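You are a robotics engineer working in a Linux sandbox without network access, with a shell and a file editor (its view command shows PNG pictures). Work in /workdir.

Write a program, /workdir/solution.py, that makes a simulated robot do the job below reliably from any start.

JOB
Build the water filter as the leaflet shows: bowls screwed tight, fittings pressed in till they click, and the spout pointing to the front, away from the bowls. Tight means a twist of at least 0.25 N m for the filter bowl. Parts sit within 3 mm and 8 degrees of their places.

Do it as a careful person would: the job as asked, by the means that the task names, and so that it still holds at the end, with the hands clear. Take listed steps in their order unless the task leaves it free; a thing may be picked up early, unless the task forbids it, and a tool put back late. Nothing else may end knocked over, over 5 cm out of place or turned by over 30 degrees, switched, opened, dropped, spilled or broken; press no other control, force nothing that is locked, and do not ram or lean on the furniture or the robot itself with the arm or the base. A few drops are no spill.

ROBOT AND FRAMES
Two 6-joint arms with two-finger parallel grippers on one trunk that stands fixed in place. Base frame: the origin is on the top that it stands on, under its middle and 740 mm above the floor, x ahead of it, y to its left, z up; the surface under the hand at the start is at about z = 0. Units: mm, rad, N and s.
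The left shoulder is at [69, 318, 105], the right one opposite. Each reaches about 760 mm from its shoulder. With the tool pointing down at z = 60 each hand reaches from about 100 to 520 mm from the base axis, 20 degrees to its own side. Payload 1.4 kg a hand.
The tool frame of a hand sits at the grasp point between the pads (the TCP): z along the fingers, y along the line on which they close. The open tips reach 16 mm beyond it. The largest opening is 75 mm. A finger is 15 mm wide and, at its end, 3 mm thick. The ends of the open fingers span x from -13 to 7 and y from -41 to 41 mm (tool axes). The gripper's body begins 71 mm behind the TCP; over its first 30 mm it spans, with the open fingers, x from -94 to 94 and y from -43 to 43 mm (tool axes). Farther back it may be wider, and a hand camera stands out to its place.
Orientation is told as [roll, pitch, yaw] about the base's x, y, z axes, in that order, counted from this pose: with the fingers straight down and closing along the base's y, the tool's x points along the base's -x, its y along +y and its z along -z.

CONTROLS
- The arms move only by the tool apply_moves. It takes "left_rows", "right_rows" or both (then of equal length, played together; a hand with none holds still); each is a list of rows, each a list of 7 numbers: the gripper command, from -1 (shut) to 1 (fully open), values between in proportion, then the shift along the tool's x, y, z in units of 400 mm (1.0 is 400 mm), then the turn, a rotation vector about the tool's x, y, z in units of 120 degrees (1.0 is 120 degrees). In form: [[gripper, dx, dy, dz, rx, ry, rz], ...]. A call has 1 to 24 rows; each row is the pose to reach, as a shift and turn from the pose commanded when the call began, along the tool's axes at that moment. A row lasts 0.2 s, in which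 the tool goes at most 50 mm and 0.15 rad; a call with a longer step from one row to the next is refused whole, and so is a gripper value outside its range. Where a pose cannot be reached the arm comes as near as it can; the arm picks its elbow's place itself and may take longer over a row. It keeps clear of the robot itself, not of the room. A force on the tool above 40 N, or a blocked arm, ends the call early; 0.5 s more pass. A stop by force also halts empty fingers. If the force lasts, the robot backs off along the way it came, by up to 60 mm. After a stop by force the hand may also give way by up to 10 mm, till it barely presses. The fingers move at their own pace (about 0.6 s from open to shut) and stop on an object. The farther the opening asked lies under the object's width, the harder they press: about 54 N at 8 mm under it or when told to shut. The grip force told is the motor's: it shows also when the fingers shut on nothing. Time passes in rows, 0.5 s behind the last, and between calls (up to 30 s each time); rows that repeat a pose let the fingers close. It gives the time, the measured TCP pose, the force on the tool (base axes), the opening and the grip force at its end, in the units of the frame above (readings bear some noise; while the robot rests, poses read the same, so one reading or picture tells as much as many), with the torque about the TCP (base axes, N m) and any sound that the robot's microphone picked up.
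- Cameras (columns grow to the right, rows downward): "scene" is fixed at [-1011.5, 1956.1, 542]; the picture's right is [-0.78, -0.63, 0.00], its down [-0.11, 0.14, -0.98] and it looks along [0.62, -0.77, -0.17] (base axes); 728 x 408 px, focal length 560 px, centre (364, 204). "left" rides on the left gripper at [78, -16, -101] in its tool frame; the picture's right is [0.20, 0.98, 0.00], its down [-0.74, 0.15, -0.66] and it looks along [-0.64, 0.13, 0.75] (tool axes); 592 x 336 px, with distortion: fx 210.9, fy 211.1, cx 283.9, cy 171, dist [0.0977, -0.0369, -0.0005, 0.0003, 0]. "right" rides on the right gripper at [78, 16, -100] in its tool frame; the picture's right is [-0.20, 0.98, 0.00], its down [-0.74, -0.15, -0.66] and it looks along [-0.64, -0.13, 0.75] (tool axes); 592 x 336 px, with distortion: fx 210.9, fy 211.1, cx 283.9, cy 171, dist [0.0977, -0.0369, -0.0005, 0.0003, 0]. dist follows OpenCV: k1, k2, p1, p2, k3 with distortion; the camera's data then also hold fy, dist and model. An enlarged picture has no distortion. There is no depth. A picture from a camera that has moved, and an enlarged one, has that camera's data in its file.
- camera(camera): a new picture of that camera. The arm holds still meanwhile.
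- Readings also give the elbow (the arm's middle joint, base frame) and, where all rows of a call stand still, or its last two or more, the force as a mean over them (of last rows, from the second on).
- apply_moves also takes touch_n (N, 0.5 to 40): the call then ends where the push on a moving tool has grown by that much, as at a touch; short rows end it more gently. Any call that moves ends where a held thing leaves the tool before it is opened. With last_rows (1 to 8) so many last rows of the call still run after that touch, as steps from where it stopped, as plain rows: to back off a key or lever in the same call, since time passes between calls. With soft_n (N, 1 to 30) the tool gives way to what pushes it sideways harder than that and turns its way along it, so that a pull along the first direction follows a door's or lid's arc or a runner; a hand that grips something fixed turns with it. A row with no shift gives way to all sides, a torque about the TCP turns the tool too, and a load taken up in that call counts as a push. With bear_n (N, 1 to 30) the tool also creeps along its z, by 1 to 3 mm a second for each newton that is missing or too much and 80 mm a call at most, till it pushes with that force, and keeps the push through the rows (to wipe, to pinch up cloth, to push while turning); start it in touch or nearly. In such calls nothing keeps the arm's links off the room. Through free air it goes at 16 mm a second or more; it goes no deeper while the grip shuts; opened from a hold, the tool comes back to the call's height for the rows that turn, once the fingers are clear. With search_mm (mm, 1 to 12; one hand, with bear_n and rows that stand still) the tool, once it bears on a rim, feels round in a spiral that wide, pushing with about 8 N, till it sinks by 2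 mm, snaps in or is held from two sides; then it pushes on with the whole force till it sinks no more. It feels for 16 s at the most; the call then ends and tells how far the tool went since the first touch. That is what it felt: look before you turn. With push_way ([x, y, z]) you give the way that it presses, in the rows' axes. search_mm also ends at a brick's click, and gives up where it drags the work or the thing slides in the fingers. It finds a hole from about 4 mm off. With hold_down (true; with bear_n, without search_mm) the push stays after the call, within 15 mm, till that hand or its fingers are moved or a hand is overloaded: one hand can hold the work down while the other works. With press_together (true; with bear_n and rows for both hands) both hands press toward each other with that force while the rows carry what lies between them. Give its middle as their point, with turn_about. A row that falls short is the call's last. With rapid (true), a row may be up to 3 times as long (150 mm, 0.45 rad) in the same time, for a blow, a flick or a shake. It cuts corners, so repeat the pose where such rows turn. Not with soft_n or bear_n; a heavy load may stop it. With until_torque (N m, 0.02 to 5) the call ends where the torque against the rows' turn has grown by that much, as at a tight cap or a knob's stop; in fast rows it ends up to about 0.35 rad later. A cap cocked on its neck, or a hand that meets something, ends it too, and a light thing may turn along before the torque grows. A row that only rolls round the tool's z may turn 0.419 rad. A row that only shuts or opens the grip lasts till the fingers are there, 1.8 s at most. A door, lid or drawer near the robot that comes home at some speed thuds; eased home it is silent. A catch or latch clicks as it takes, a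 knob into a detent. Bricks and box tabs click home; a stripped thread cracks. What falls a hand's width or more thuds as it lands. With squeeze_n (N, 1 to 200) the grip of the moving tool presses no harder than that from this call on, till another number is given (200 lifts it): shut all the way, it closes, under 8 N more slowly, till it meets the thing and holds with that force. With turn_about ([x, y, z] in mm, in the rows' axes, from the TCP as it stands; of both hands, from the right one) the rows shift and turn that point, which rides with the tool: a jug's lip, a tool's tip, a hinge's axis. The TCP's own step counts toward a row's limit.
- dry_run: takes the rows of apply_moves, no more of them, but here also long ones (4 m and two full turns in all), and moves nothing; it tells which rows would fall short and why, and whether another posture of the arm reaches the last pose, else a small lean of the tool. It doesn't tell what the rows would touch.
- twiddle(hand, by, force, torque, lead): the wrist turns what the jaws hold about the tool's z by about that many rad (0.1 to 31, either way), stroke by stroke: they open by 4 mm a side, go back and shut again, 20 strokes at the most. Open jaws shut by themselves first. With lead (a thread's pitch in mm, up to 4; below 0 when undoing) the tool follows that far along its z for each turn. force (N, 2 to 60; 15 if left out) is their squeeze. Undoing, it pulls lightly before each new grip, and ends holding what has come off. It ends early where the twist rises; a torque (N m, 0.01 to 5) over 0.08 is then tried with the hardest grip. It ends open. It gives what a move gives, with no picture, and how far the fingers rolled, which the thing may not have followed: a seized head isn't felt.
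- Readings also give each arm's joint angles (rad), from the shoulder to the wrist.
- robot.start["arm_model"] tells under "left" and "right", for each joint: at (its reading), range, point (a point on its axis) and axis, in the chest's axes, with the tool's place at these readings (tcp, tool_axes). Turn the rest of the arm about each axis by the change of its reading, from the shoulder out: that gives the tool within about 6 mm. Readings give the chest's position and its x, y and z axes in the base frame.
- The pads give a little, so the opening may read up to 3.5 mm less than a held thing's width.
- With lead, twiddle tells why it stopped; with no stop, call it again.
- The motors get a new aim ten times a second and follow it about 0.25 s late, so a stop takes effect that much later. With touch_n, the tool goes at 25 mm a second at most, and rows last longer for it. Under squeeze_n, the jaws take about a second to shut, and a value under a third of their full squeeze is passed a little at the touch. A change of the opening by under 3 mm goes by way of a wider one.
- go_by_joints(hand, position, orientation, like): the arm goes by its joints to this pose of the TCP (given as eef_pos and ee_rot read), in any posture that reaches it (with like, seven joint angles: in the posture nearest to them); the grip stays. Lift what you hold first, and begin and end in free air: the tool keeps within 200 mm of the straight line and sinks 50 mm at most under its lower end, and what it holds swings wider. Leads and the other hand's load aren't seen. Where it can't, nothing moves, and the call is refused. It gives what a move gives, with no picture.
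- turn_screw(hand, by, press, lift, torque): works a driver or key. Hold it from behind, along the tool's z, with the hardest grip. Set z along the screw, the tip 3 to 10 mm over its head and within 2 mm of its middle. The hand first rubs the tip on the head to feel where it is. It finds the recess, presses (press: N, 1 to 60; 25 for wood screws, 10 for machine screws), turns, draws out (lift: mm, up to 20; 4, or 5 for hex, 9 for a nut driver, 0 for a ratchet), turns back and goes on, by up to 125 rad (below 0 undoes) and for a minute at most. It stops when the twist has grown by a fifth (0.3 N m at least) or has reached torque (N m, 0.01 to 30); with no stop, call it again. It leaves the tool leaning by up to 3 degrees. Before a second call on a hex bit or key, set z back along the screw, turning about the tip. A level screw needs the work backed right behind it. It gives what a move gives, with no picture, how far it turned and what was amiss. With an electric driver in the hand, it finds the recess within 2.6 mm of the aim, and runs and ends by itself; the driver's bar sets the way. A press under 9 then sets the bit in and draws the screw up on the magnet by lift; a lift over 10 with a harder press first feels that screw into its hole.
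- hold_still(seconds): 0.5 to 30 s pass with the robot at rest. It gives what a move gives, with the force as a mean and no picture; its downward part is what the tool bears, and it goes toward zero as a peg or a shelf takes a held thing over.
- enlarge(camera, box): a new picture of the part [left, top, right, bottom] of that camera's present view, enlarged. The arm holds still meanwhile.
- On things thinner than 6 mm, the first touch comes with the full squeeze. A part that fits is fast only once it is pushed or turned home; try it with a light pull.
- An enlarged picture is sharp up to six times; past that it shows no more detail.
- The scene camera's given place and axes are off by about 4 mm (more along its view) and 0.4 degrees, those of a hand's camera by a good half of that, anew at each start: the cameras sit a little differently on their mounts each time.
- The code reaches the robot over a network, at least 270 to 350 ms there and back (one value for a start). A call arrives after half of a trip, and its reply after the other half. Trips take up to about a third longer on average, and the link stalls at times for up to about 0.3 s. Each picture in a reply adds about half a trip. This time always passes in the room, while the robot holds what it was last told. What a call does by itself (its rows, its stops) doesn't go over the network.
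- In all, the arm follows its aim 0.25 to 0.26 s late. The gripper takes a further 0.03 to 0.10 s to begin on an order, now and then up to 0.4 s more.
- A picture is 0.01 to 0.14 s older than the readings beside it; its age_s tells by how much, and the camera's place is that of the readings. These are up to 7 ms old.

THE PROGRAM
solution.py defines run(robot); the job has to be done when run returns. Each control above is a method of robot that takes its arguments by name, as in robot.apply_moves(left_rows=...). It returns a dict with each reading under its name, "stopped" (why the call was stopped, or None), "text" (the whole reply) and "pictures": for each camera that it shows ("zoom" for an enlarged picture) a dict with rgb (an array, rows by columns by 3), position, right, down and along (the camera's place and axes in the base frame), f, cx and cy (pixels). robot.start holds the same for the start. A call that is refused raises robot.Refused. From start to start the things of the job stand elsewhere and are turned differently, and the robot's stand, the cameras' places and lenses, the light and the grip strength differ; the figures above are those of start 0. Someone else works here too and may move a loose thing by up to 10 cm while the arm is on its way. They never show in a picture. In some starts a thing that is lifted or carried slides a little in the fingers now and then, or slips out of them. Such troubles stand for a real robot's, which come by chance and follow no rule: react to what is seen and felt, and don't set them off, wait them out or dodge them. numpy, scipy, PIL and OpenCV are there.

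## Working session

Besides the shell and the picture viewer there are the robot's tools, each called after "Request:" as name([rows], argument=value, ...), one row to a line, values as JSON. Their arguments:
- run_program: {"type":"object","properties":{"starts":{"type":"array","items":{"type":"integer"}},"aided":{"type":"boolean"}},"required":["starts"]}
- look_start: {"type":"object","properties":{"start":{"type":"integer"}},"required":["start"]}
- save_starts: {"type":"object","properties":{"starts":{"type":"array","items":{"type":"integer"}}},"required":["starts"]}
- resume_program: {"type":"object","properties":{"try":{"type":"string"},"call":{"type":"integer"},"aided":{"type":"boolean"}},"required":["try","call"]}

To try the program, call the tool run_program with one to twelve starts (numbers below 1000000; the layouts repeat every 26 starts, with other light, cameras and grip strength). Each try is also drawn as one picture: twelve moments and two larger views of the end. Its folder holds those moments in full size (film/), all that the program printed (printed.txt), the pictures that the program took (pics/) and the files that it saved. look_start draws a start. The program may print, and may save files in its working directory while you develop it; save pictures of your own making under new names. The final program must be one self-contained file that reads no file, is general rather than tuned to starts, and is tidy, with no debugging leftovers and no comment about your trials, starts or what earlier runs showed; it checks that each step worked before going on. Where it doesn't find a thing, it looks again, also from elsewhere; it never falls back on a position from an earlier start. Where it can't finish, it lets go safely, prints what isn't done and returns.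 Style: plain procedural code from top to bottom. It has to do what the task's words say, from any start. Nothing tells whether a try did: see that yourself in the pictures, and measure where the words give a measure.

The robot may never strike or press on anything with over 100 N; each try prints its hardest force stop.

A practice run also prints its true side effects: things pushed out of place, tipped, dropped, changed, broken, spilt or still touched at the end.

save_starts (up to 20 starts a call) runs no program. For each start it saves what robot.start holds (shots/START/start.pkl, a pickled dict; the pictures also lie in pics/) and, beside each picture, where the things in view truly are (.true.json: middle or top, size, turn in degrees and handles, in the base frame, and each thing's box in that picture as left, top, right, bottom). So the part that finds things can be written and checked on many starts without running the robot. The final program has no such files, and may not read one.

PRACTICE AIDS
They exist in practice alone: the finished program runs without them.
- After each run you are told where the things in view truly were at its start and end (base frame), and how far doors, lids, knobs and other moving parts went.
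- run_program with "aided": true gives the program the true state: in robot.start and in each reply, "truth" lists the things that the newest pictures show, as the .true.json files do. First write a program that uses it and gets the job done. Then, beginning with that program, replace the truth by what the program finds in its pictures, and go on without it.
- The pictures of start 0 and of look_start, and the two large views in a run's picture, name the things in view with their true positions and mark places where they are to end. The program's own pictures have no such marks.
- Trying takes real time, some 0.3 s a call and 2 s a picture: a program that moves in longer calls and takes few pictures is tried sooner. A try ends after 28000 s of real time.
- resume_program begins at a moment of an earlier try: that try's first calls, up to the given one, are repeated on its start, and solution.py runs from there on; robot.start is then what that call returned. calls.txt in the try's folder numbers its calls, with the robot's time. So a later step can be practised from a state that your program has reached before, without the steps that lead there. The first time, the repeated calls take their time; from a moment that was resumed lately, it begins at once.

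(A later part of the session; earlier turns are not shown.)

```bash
    """Where the small blobs of a colour would be if they were at this height."""
    mask = (colour_maps(view)[colour] * view["open"] > 0.5).astype(np.uint8)
    _, _, stats, middles = cv2.connectedComponentsWithStats(mask)
    camera = view_camera(view)
    rays = to_rays(view, middles[1:]) @ camera[:3, :3].T
    far = (height - camera[2, 3]) / np.minimum(rays[:, 2], -1e-3)
    size = np.sqrt(stats[1:, 4]) * far / view["f"]
    return (camera[:3, 3] + far[:, None] * rays)[(size > 11) & (size < 45) & (far < 700)]


def sight_base(view, hiders=()):
    """Finds the base in one picture from its orange, blue and red ports, wherever it stands."""
    spots = [colour_spots(view, colour, PORT_TOP - 5) for colour in ("orange", "blue", "red")]
    guesses = []
    for orange, blue, red in itertools.product(*spots):
        wrong = np.linalg.norm(orange + red - 2 * blue) + 0.5 * abs(np.linalg.norm(red - orange) - 180)
        if wrong < 45:
            guesses.append((wrong, orange, blue, red))
    best, eye = None, view_camera(view)[:3, 3]
    for _, *found in sorted(guesses, key=lambda guess: guess[0])[:3]:
        orange, _, red = found = eye + (np.array(found) - eye) * 180 / np.linalg.norm(found[2] - found[0])
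        guess = (pose(place=found.mean(0)) @ about(2, np.arctan2(*(red - orange)[1::-1]))
                 @ shift(-PORTS[1][0], -PORTS[1][1], 5 - PORT_TOP))
        for tilt in (0, -0.07, 0.07):
            line = shift(0, PORTS[1][1], PORT_TOP - 5)
            result = fit([view], BASE, guess @ line @ about(0, tilt) @ inv(line), (15, 15, 15, 0.1, 0.1, 0.1), 6, hiders)
            result = fit([view], BASE, result["pose"], (15, 15, 15, 0.1, 0.1, 0.1), 2, hiders)
            if result["count"] > 80 and result["score"] > (best["score"] if best else 0.55):
                best = result
            if best and best["score"] > 0.7:
                return best
    return best


def calibrate():
    """Finds the arms' errors and the base's place that best explain all sightings of the base."""
    count = len(ERROR_SPREAD)
    base = WORLD["base"]
    x = np.r_[ARMS["left"]["error"], ARMS["right"]["error"], base[:2, 3], np.arctan2(base[1, 0], base[0, 0])]
    prior = np.diag(1 / np.r_[ERROR_SPREAD, ERROR_SPREAD, 1e3, 1e3, 10] ** 2)
    target = np.r_[ARMS["left"]["expected"], ARMS["right"]["expected"], x[-3:]]

    def adopt(x):
        ARMS["left"]["error"], ARMS["right"]["error"] = x[:count], x[count:-3]
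        WORLD["base"] = shift(x[-3], x[-2], 0) @ about(2, x[-1])

    def mismatch(x, view, seen):
        adopt(x)
        return to_six(inv(seen) @ inv(view_camera(view)) @ WORLD["base"])

    for turn in range(5):
        matrix, vector = prior.copy(), prior @ (target - x)
        for hand, weight in (("left", ARMS["left"]["sure"]), ("right", ARMS["right"]["sure"])):
            own = slice(0, count) if hand == "left" else slice(count, -3)
            matrix[own, own] += np.diag(weight)
            vector[own] += weight * (target - x)[own]
        for view, seen, weight in WORLD["sightings"]:
            residual = mismatch(x, view, seen)
            first = 0 if view["hand"] == "left" else count
            slopes = np.zeros((6, len(x)))
            for k in [*range(first, first + count), -3, -2, -1]:
                slopes[:, k] = (mismatch(x + 1e-5 * np.eye(len(x))[k], view, seen) - residual) / 1e-5
            weight = inv(inv(weight + 1e-6 * np.eye(6)) + np.diag(np.r_[[0.7] * 3, [0.12 * DEG] * 3] ** 2))
            weight = weight / (1 + (turn > 1) * residual @ weight @ residual / 20)
            matrix += slopes.T @ weight @ slopes
            vector -= slopes.T @ weight @ residual
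        x = x + np.linalg.solve(matrix, vector)
    adopt(x)


def add_sighting(view):
    result = sight_base(view)
    if result is None and sum(v["hand"] == view["hand"] for v, _, _ in WORLD["sightings"]) >= 3:
        result = fit([view], BASE, WORLD["base"], (5, 5, 5, 0.015, 0.015, 0.015), 5)
        result = result if result["score"] > 0.6 and result["count"] > 60 else None
    if result is None:
        return False
    if WORLD["base"] is None:
        WORLD["base"] = result["pose"]
    WORLD["sightings"].append((view, inv(view_camera(view)) @ result["pose"], result["weight"]))
    calibrate()
    return True


# ---------------------------------------------------------------- looking round

TABLE = np.array(list(itertools.product(np.arange(30, 600, 40), np.arange(-250, 640, 40), [20.0])))


def look_outs(hand):
    """Postures, high above everything, from which the hand's camera looks down."""
    q = RANDOM.uniform([-1.7, -0.7, 0.6, 0.3, -0.9, -1.95], [1.7, 0.9, 2.0, 1.42, 0.9, 1.95], (30000, 6))
    tools = tool_at(hand, q)
    tips = place(tools, [(0, 40, 16), (0, -40, 16), (-94, 60, -52), (-94, -60, -52), (90, 0, -95)])
    lowest = tips[..., 2].min(1)
    keep = ((lowest > 180) & (lowest < 290) & (tips[..., 0].max(1) < 530) & (tips[..., 0].min(1) > 40)
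            & (tips[..., 1].max(1) < 680) & (tips[..., 1].min(1) > -380) & ((tools @ [-0.35, 0, 0.93, 0])[:, 2] < -0.6))
    q = q[keep][:1200]
    return q[clearance(hand, q, FULL_OPENING, robot_obstacles(hand) + thing_obstacles(), load_balls(hand)) > 30]


def sight_quality(hand, q, points):
    """For each posture and point, how well the camera would see it (0 to 1), and the direction of sight."""
    arm = ARMS[hand]
    cameras = tool_at(hand, q) @ camera_mount(hand)
    local = place(inv(cameras), points)
    shown = cv2.erode(open_pixels(arm["lens"], hand, arm["width"], arm["lens"]["rgb"].shape[:2]),
                      np.ones((25, 25)), borderValue=0)
    rays = unit(points - cameras[:, None, :3, 3])
    return (pick(shown, to_pixels(arm["lens"], local)) * np.clip(350 / np.linalg.norm(local, axis=-1), 0, 1) ** 2
            * np.clip(-rays[..., 2] / 0.8, 0, 1) ** 2), rays


def survey_arm(hand, seen):
    """Takes pictures till the arm is calibrated and has covered its side of the table."""
    pool, visited, views = look_outs(hand), [], []
    own = np.clip(1 + SIDE[hand] * (TABLE[:, 1] - 50) / 200, 0.05, 1)
    for turn in range(16):
        quality, _ = sight_quality(hand, pool, TABLE)
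        gain = quality @ (own * 0.4 ** seen)
        sightings = sum(view["hand"] == hand for view, _, _ in WORLD["sightings"])
        if sightings >= 6 and gain.max() < 8:
            break
        worth = gain / gain.max()
        if WORLD["base"] is None:
            worth = quality @ (0.4 ** seen * (np.abs(TABLE[:, 0] - 380) < 100) * (np.abs(TABLE[:, 1] - 200) < 260))
        elif sightings < 6:
            marks = place(WORLD["base"], [(*spot, PORT_TOP) for spot in PORTS + HEADS])
            sight = sight_quality(hand, pool, marks)[0]
            worth = (0.5 + worth) * np.sqrt(sight[:, :3].min(1) * sight.mean(1))
        if visited:
            worth = worth * np.clip(np.linalg.norm(pool[:, None] - visited, axis=-1).min(1), 0, 1.2)
        cost = np.abs(pool - joints_now(hand)).max(1)
        visited.append(pool[(worth / (1 + 0.1 * cost)).argmax()])
        travel(hand, visited[-1])
        views.append(take_view(hand))
        add_sighting(views[-1])
        seen += sight_quality(hand, joints_now(hand)[None], TABLE)[0][0]
    return views


E
cat > src/z_run.py <<'E'
def begin(robot):
    """Takes stock of the arms and raises both from the table."""
    WORLD.update(robot=robot, base=None, fitted=[], loose=[], sightings=[], heard="",
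                 fixtures=[block(shift(300, 100, 0), (400, 700, 145)), block(shift(700, 100, 0), (130, 700, 300))])
    for hand in SIDE:
        ARMS[hand] = {"error": np.zeros(len(ERROR_SPREAD)), "expected": np.zeros(len(ERROR_SPREAD)),
                      "sure": np.zeros(len(ERROR_SPREAD)), "play": np.zeros(6), "way": np.zeros(6, int),
                      "lag": np.array([-FRICTION, FRICTION]), "grip": 1.0, "held": None, "lost": True,
                      "lens": robot.start["pictures"][hand]}
    take_readings(robot.start)
    for hand, arm in ARMS.items():
        arm["order"] = arm["read"].copy()
        arm["mount"] = inv(tool_now(hand)) @ camera_pose(arm["lens"])
    for hand in SIDE:
        tool = tool_now(hand)
        glide(hand, shift(0, 0, 95) @ tool @ about(1, 25 * DEG), 25)
        renew_order(hand)
E
cat > build.sh <<'E'
#!/bin/bash
cd /workdir; cat src/*.py "$@" > solution.py; python3 -c "import solution"
E
chmod +x build.sh; mkdir -p dev; cat > dev/survey.py <<'E'


import pickle,time
np.set_printoptions(precision=2,suppress=True,linewidth=160)
def slim(v): return {k:x for k,x in v.items() if k not in('tone','open','colours')}
def run(robot):
    begin(robot)
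    seen=np.zeros(len(TABLE));views=[]
    park('right')
    for hand in SIDE:
        t=time.process_time()
        v=survey_arm(hand,seen);views+=v;park(hand)
        print(hand,len(v),len(WORLD['sightings']),WORLD['base'][:2,3],ARMS[hand]['error'][:6]/DEG,ARMS[hand]['error'][12:15],ARMS[hand]['error'][18:21],'cpu',time.process_time()-t)
    for view,s,w in WORLD['sightings']: print(view['hand'],to_six(inv(s)@inv(view_camera(view))@WORLD['base'])/[1,1,1,DEG,DEG,DEG])
    pickle.dump(dict(views=[slim(v) for v in views],arms=ARMS,base=WORLD['base'],seen=seen),open('survey.pkl','wb'))
    hand='left';G0=shift(350,150,200)@about(1,-30*DEG)@DOWN
    travel(hand,joints_for(hand,G0))
    for d in([0,0,0],[0,0,-20],[2,1,-20],[2,-1,-30],[0,0,-32],[0,0,10]):
        g=shift(*d)@G0;glide(hand,g);o=[]
        for k in range(4):
            m=miss(hand,g,(0,0,8));o.append('%s %.2f'%(m[0],m[1]/DEG));follow(hand,[joints_for(hand,g)],rest=3)
        print(' | '.join(o))
    print(ARMS[hand]['lag']/DEG)
E
./build.sh dev/survey.py && python3 - <<'E'
from solution import *
q=np.array([.3,.4,1.3,1.1,.4,-1.]);print(solve_joints('left',links('left',q)[-1]))
import pickle
d=pickle.load(open('shots/1/start.pkl','rb'))
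class R:
    start=d;Refused=ValueError
    def apply_moves(s,**k): raise SystemExit(str(np.array(list(k.values())[0])))
try: begin(R())
except SystemExit as e: print(e)
print(ARMS['left']['read'],ARMS['left']['mount'],(shift(0, 0, 95) @ tool_now('left') @ about(1, 25 * DEG)))
t=time.time();print(len(look_outs('left')),time.time()-t)
E
```

```text
[ 0.3  0.4  1.3  1.1  0.4 -1. ]Traceback (most recent call last):
  File "<stdin>", line 8, in <module>
  File "/workdir/solution.py", line 903, in begin
    glide(hand, shift(0, 0, 95) @ tool @ about(1, 25 * DEG), 25)
    ~~~~~^^^^^^^^^^^^^^^^^^^^^^^^^^^^^^^^^^^^^^^^^^^^^^^^^^^^^^^
  File "/workdir/solution.py", line 464, in glide
    follow(hand, reachable(hand, straight(tool_now(hand), goal, step)), **options)
                 ~~~~~~~~~^^^^^^^^^^^^^^^^^^^^^^^^^^^^^^^^^^^^^^^^^^^^
  File "/workdir/solution.py", line 453, in reachable
    raise Trouble(f"a pose is out of the {hand} arm's reach")
solution.Trouble: a pose is out of the left arm's reach
```

```bash
cd /workdir && ls && cat build.sh && wc -l src/* dev/*
```

```text
build.sh
cal1.py
cal2.py
cal3.py
cal4.py
dev
exp1.py
exp2.py
exp3.py
exp4.py
exp5.py
kin0.py
lib0.py
montage.py
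pics
rect.py
runs
shots
solution.py
src
start0
survey.py
t.py
tmp
vis0.py
#!/bin/bash
cd /workdir; cat src/*.py "$@" > solution.py; python3 -c "import solution"
   79 src/a_head.py
   66 src/b_shapes.py
   94 src/c_arm.py
  120 src/d_clear.py
  177 src/e_move.py
  190 src/f_see.py
  161 src/g_survey.py
   17 src/z_run.py
   23 dev/survey.py
  927 total
```

```bash
cd /workdir && cat src/a_head.py src/b_shapes.py src/c_arm.py src/d_clear.py
```

```text
"""Builds the water filter as its leaflet shows.

Order: nipple and knobs, seal rings, cartridges, bowls, spout. The arms first calibrate themselves on
the filter base, whose shape is known. All places are then measured with the hand cameras, by fitting
the outlines of the parts to the pictures. Units: mm, rad, N. Poses are 4 x 4 matrices.
"""
import itertools

import cv2
import numpy as np
from scipy import ndimage
from scipy.sparse.csgraph import dijkstra
from scipy.spatial.transform import Rotation

DEG = np.pi / 180
SIDE = {"left": 1, "right": -1}
ARMS = {}
WORLD = {}
RANDOM = np.random.default_rng(0)


class Trouble(Exception):
    """A step didn't work."""


# ---------------------------------------------------------------- poses

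def pose(turn=np.eye(3), place=(0, 0, 0)):
    turn, place = np.asarray(turn, float), np.asarray(place, float)
    out = np.zeros(np.broadcast_shapes(turn.shape[:-2], place.shape[:-1]) + (4, 4))
    out[..., :3, :3], out[..., :3, 3], out[..., 3, 3] = turn, place, 1
    return out


def shift(x, y, z):
    return pose(place=np.stack(np.broadcast_arrays(x, y, z), -1))


def about(axis, angle):
    """Turn about the x, y or z axis (0, 1, 2)."""
    i, j = (axis + 1) % 3, (axis + 2) % 3
    out = np.zeros(np.shape(angle) + (4, 4)) + np.eye(4)
    out[..., i, i] = out[..., j, j] = np.cos(angle)
    out[..., j, i], out[..., i, j] = np.sin(angle), -np.sin(angle)
    return out


def inv(frame):
    return np.linalg.inv(frame)


def place(frame, points):
    return np.asarray(points) @ np.swapaxes(frame[..., :3, :3], -1, -2) + (
        frame[..., None, :3, 3] if frame.ndim > 2 else frame[:3, 3])


def from_six(six):
    return pose(cv2.Rodrigues(np.array(six[3:], float))[0], six[:3])


def to_six(frame):
    return np.r_[frame[:3, 3], Rotation.from_matrix(frame[:3, :3]).as_rotvec()]


def unit(vector):
    return vector / np.linalg.norm(vector, axis=-1, keepdims=True)


def frame_along(start, end):
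    """A frame at start whose z points to end."""
    z = unit(np.subtract(end, start, dtype=float))
    x = unit(np.cross(np.eye(3)[np.abs(z).argmin()], z))
    return pose(np.stack([x, np.cross(z, x), z], 1), start)


def angle_between(a, b):
    return np.arccos(np.clip(unit(a) @ unit(b), -1, 1))


# ---------------------------------------------------------------- shapes
# A shape is a list of (lathe, pose). A lathe is a turned body about z: its outer and inner profile as
# (radius, height), and the circles that show as edges in a picture.

def lathe(outer, inner=(), circles=None):
    return {"outer": np.array(outer, float), "inner": np.array(inner, float),
            "circles": list(outer) + list(inner) if circles is None else circles}


def tube(points, radius):
    return [(lathe([(radius, 0), (radius, np.linalg.norm(np.subtract(b, a)))], circles=[]), frame_along(a, b))
            for a, b in zip(points, points[1:])]


def moved(frame, shape):
    return [(body, frame @ at) for body, at in shape]


STEM = [(3.6, 0), (4.9, 1.5), (4.9, 12)]
HOOK = [(0, 0, 48), (0, 0, 104)] + [(0, -26 + 26 * np.cos(a), 104 + 21.5 * np.sin(a))
                                    for a in np.arange(30, 181, 30) * DEG] + [(0, -52, 88)]
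SHAPES = {
    "knob": [(lathe(STEM + [(11, 12.01), (13, 14), (13, 31), (11, 33)],
                    circles=[(3.6, 0), (11, 12), (13, 14), (13, 31), (11, 33)]), pose())],
    "nipple": [(lathe(STEM + [(10.5, 12.01), (10.5, 22), (8, 22.01), (8, 43), (6, 46)],
                      circles=[(3.6, 0), (10.5, 12), (10.5, 22), (8.3, 36), (8.3, 38), (6, 46), (4, 46)]), pose())],
    "ring": [(lathe([(27.5, 0), (27.5, 5)], [(23.9, 0), (23.9, 5)]), pose())],
    "cartridge": [(lathe([(18, 0), (18, 85)], [(9.7, 0), (7.7, 2), (7.7, 83), (9.7, 85)],
                         [(18, 0), (18, 6), (18, 79), (18, 85), (7.7, 2), (7.7, 83)]), pose())],
    "bowl": [(lathe([(27.3, 0), (27.3, 12)], [(23.7, 0), (23.7, 12)]), pose()),
             (lathe([(27.2, 101), (27.2, 104), (24, 107)]), pose())],
    "spout": [(lathe(STEM + [(13.5, 12.01), (13.5, 40), (5.7, 48)],
                     circles=[(3.6, 0), (13.5, 12), (13.5, 40)]), pose())] + tube(HOOK, 5.7),
}
# Cylinders that enclose each kind of part: (start, end, radius).
HULLS = {
    "knob": [((0, 0, 0), (0, 0, 12), 5), ((0, 0, 12), (0, 0, 33), 13)],
    "nipple": [((0, 0, 0), (0, 0, 12), 5), ((0, 0, 12), (0, 0, 22), 10.5), ((0, 0, 22), (0, 0, 46), 8.5)],
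    "ring": [((0, 0, 0), (0, 0, 5), 27.5)],
    "cartridge": [((0, 0, 0), (0, 0, 85), 18)],
    "bowl": [((0, 0, 0), (0, 0, 107), 27.5)],
    "spout": [((0, 0, 0), (0, 0, 12), 5), ((0, 0, 12), (0, 0, 44), 13.5)]
    + [(a, b, 5.7) for a, b in zip(HOOK[::2], HOOK[2::2])],
}

# The filter base: x runs from IN to OUT, the ports are on the side of -y, z = 0 is the table.
DECK, PORT_TOP, HEAD_TOP, PEG_TOP = 32.2, 46.4, 50.0, 72.0
PORTS = [(x, -40) for x in (-135, -45, 45, 135)]
HEADS = [(x, 23) for x in (-90, 0, 90)]
PORT = lathe([(11, DECK), (11, PORT_TOP)], [(5.3, DECK), (5.3, PORT_TOP - 1.2), (6.4, PORT_TOP)],
             [(11, DECK), (11, PORT_TOP), (5.3, PORT_TOP - 1.2)])
HEAD = lathe([(23.3, DECK), (23.3, HEAD_TOP - 2), (21.3, HEAD_TOP), (7, HEAD_TOP + 0.01), (7, PEG_TOP - 3),
              (5.2, PEG_TOP)], circles=[(23.3, DECK), (23.3, HEAD_TOP - 2), (5.2, PEG_TOP)])
BASE = [(PORT, shift(x, y, 0)) for x, y in PORTS] + [(HEAD, shift(x, y, 0)) for x, y in HEADS]

# The parts in the leaflet's order: name, kind, colour, seat on the base.
STEPS = [("hose nipple", "nipple", "orange", shift(*PORTS[0], PORT_TOP - 12)),
         ("blue knob", "knob", "blue", shift(*PORTS[1], PORT_TOP - 12)),
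         ("red knob", "knob", "red", shift(*PORTS[2], PORT_TOP - 12))]
STEPS += [(f"seal ring {i + 1}", "ring", "red", shift(*HEADS[i], DECK)) for i in range(3)]
STEPS += [(f"{name} cartridge", "cartridge", colour, shift(*head, HEAD_TOP)) for name, colour, head in
          zip(("sediment", "carbon", "ceramic"), ("white", "black", "orange"), HEADS)]
STEPS += [(f"bowl {i + 1}", "bowl", "blue", shift(*HEADS[i], DECK + 5)) for i in range(3)]
STEPS += [("spout", "spout", "chrome", shift(*PORTS[3], PORT_TOP - 12))]


# ---------------------------------------------------------------- the arms' geometry
# Joint angles: base, shoulder, elbow, wrist pitch, wrist swing, roll; signed alike for both arms.

LOW = np.array([-2.4, -1.535, 0.40, -1.535, -1.535, -2.059])
HIGH = np.array([2.4, 2.059, 3.0, 1.535, 1.535, 2.059])
MIDDLE = np.array([0, 0.5, 1.3, 1.0, 0, 0])
STIFFNESS = np.array([80, 80, 80, 10, 10, 10]) * 1000.0
FRICTION = np.array([0.4, 0.9, 0.9, 0.75, 0.75, 0.7]) * DEG
BASE_PLAY = 0.18 * DEG
DOWN = about(1, np.pi)
FULL_OPENING = 75.0


def links(hand, q):
    """The frame of each joint and, last, of the tool."""
    q = np.moveaxis(np.asarray(q), -1, 0)
    base = shift(60, 300 * SIDE[hand], 105) @ about(2, q[0])
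    shoulder = base @ shift(20, 0, 0) @ about(1, q[1])
    elbow = shoulder @ shift(0, 0, 264) @ about(1, q[2] - np.pi / 2)
    pitch = elbow @ shift(245, 0, 60) @ about(1, q[3] - np.pi / 2)
    swing = pitch @ shift(0, 0, -74) @ about(0, q[4])
    roll = swing @ about(2, q[5])
    return base, shoulder, elbow, pitch, swing, roll, roll @ DOWN @ shift(44, 0, 166.3)


def solve_joints(hand, tool):
    """Joint angles for a tool pose; NaN where the arm is too short."""
    wrist = tool @ shift(-44, 0, -166.3)
    x, y, z = np.moveaxis(wrist[..., :3, 3] - [60, 300 * SIDE[hand], 105], -1, 0)
    heading = np.arctan2(y, x)
    m = about(2, -heading) @ tool @ DOWN
    pitch = np.arctan2(m[..., 0, 2], m[..., 2, 2])
    out, up = np.hypot(x, y) - 20 + 74 * np.sin(pitch), z + 74 * np.cos(pitch)
    forearm = np.hypot(245, 60)
    cosine = (out ** 2 + up ** 2 - 264 ** 2 - forearm ** 2) / (2 * 264 * forearm)
    bend = np.arccos(np.where(np.abs(cosine) <= 1, cosine, np.nan))
    shoulder = np.arctan2(out, up) - np.arctan2(forearm * np.sin(bend), 264 + forearm * cosine)
    elbow = bend + np.arctan2(60, 245)
    return np.stack([heading, shoulder, elbow, pitch + np.pi - shoulder - elbow,
                     -np.arcsin(np.clip(m[..., 1, 2], -1, 1)), np.arctan2(m[..., 1, 0], m[..., 1, 1])], -1)


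def jacobian(hand, q, point):
    """How a point that rides with the tool moves, and how the tool turns, for each joint."""
    frames = links(hand, q)
    axes = np.array([frame[:3, axis] for frame, axis in zip(frames, (2, 1, 1, 1, 0, 2))])
    return np.vstack([np.cross(axes, [point - frame[:3, 3] for frame in frames[:6]]).T, axes.T])


# The readings are not the truth. Each arm's error is: joint offsets, joint gains, a shift and turn of
# its foot, a shift and turn of its camera. Plans are made in true terms, orders in the readings' terms.
ERROR_SPREAD = np.r_[[2.5 * DEG] * 6, [0.02] * 6, [15] * 3, [0.4 * DEG] * 3, [2.5] * 3, [0.25 * DEG] * 3]


def true_joints(error, read):
    return read + error[:6] + error[6:12] * (read - MIDDLE)


def read_joints(hand, q):
    error = ARMS[hand]["error"]
    return (q - error[:6] + error[6:12] * MIDDLE) / (1 + error[6:12])


def foot(hand):
    return from_six(ARMS[hand]["error"][12:18])


def camera_mount(hand):
    return from_six(ARMS[hand]["error"][18:]) @ ARMS[hand]["mount"]


def tool_at(hand, q):
    return foot(hand) @ links(hand, q)[-1]


def joints_for(hand, tool):
    return solve_joints(hand, inv(foot(hand)) @ tool)


def joints_now(hand):
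    arm = ARMS[hand]
    return true_joints(arm["error"], arm["read"] + arm["play"])


def tool_now(hand):
    return tool_at(hand, joints_now(hand))


def joint_room(hand, q):
    """Distance to the nearest joint limit; negative where the pose is out of reach."""
    read = read_joints(hand, q)
    return np.nan_to_num(np.minimum(read - LOW, HIGH - read).min(-1), nan=-1.0)


# ---------------------------------------------------------------- clearance
# The arm is a set of balls. An obstacle is (pose of its middle, half sizes, round or not, slack); slack
# is credited to things that the fingers are meant to come close to.

def finger_balls():
    balls = []
    for z, back, thickness in ((14.5, -3, 3), (8, -10, 4.5), (0, -18, 6), (-10, -27, 7.5), (-22, -38, 11),
                               (-35, -50, 15), (-48, -76, 19), (-61, -94, 22)):
        r = thickness / 2
        count = int(np.clip((7 - back) / (1.5 * thickness), 2, 5))
        balls += [(x, r, z, r) for x in np.linspace(back + r, 7 - r, count)]
    return np.array(balls)


FINGER = finger_balls()
PALM = np.array([(x, y, -72, 15) for x in (-82, -57, -32, -7) for y in (-26, 0, 26)]
                + [(-44, 0, z, 30) for z in (-105, -135, -165)] + [(-85, 0, -95, 15)])


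def hand_balls(hand, opening):
    side = -SIDE[hand]
    finger = FINGER + [0, opening / 2, 0, 0]
    camera = [(x, side * x / 5, -118 + x / 10, 7) for x in (0, 20, 40, 60)] + [(84, side * 17, -108, 17)]
    return np.vstack([finger, finger * [1, -1, 1, 1], PALM, camera])


def part_balls(kind, frame):
    """Balls that stand for a part: along the axis of thin pieces, round the rims of thick ones."""
    balls = []
    for start, end, radius in HULLS[kind]:
        length = np.linalg.norm(np.subtract(end, start))
        r = min(radius, length / 2, 8)
        turns = np.arange(0, 360, 45) * DEG if radius > 1.5 * r else [0]
        wide = radius - r if radius > 1.5 * r else 0
        points = [(wide * np.cos(a), wide * np.sin(a), z) for a in turns
                  for z in np.linspace(r, length - r, int(length / (3 * r + wide)) + 1 + (length > 2 * r))]
        balls += [(*p, r if wide else radius) for p in place(frame @ frame_along(start, end), points)]
    return np.array(balls)


def rod(start, end, radius, slack=0):
    half = np.linalg.norm(np.subtract(end, start)) / 2
    return frame_along(start, end) @ shift(0, 0, half), (radius, radius, half), True, slack


def block(frame, half, slack=0):
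    return frame, half, False, slack


def part_rods(kind, frame, slack=0):
    return [rod(place(frame, a), place(frame, b), radius, slack) for a, b, radius in HULLS[kind]]


def distances(points, obstacle):
    frame, half, is_round, slack = obstacle
    local = np.abs((points - frame[:3, 3]) @ frame[:3, :3])
    if is_round:
        a, b = np.hypot(local[..., 0], local[..., 1]) - half[0], local[..., 2] - half[2]
        return np.hypot(np.maximum(a, 0), np.maximum(b, 0)) + np.minimum(np.maximum(a, b), 0) + slack
    over = local - half
    return np.linalg.norm(np.maximum(over, 0), axis=-1) + np.minimum(over.max(-1), 0) + slack


def robot_obstacles(hand):
    """The mast, both arms' feet and the other arm."""
    other = "left" if hand == "right" else "right"
    frames = [foot(other) @ frame for frame in links(other, joints_now(other))]
    shoulder, elbow, pitch, swing, tool = (frames[i] for i in (1, 2, 3, 4, 6))
    out = [rod((0, 0, 0), (0, 0, 48), 52), rod((0, 0, 0), (0, 0, 100), 42), rod((0, 0, 90), (-165, 0, 570), 22),
           rod(place(shoulder, (0, 0, -40)), place(shoulder, (0, 0, 305)), 45),
           rod(place(elbow, (-30, 0, 50)), place(pitch, (0, 0, 0)), 45),
           rod(place(pitch, (0, 0, 40)), place(swing, (0, 0, -40)), 85),
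           block(tool @ shift(0, 0, -75), (105, 65, 95))]
    for side in SIDE.values():
        out += [block(shift(60, 300 * side, 0), (38, 102, 8)), rod((60, 300 * side, 0), (60, 300 * side, 80), 42)]
    return out


def thing_obstacles(skip=None, slack=0):
    """All that stands on the table. With slack, the hand may come close to the table and to the base."""
    out = [block(shift(300, 0, -500), (3000, 3000, 500), slack)] + WORLD["fixtures"]
    base = WORLD["base"]
    if base is not None:
        out = out + [block(base, (155, 60, DECK), slack)]
        for spots, top, radius in ((PORTS, PORT_TOP, 11), (HEADS, HEAD_TOP, 23.3), (HEADS, PEG_TOP, 7)):
            out += [rod(place(base, (x, y, 0)), place(base, (x, y, top)), radius, slack / 2) for x, y in spots]
        for kind, seat in WORLD["fitted"]:
            out += part_rods(kind, base @ seat, slack / 2 if kind == "ring" else 0)
    for part in WORLD["loose"]:
        if part is not skip:
            out += part_rods(part["kind"], part["pose"])
    return out


def clearance(hand, q, opening, obstacles, load=None, limit=40.0):
    """For each posture, the least distance of the arm and its load to the obstacles and to itself."""
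    q = np.atleast_2d(q)
    _, shoulder, elbow, pitch, swing, _, tool = (foot(hand) @ frame for frame in links(hand, q))
    balls = hand_balls(hand, opening)
    balls = balls if load is None else np.vstack([balls, load])
    near = place(tool, balls[:, :3])
    local = place(inv(shoulder), near)
    own = np.linalg.norm(local - np.clip(local, [0, 0, 0], [0, 0, 264]), axis=-1) - 42 - balls[:, 3]
    least = np.minimum(own.min(1), limit)
    points = np.concatenate([near, place(swing, [(55, 0, 0)]), place(pitch, [(0, 0, 0), (45, 0, -35)]),
                             place(elbow, [(x, 0, 55) for x in (0, 60, 120, 180)]),
                             place(shoulder, [(0, 0, z) for z in (140, 200, 264)])], 1)
    radii = np.r_[balls[:, 3], 36, 42, 30, [38] * 4, 38, 42, 45]
    low, high = (points - radii[:, None]).min((0, 1)), (points + radii[:, None]).max((0, 1))
    for obstacle in obstacles:
        frame, half = obstacle[:2]
        reach = np.abs(frame[:3, :3]) @ half + limit
        close = (np.abs(points - frame[:3, 3]) < reach + radii[:, None]).all(-1) if (
            (frame[:3, 3] + reach > low) & (frame[:3, 3] - reach < high)).all() else None
        if close is not None and close.any():
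            rows, columns = np.nonzero(close)
            np.minimum.at(least, rows, distances(points[close], obstacle) - radii[columns])
    return least
```

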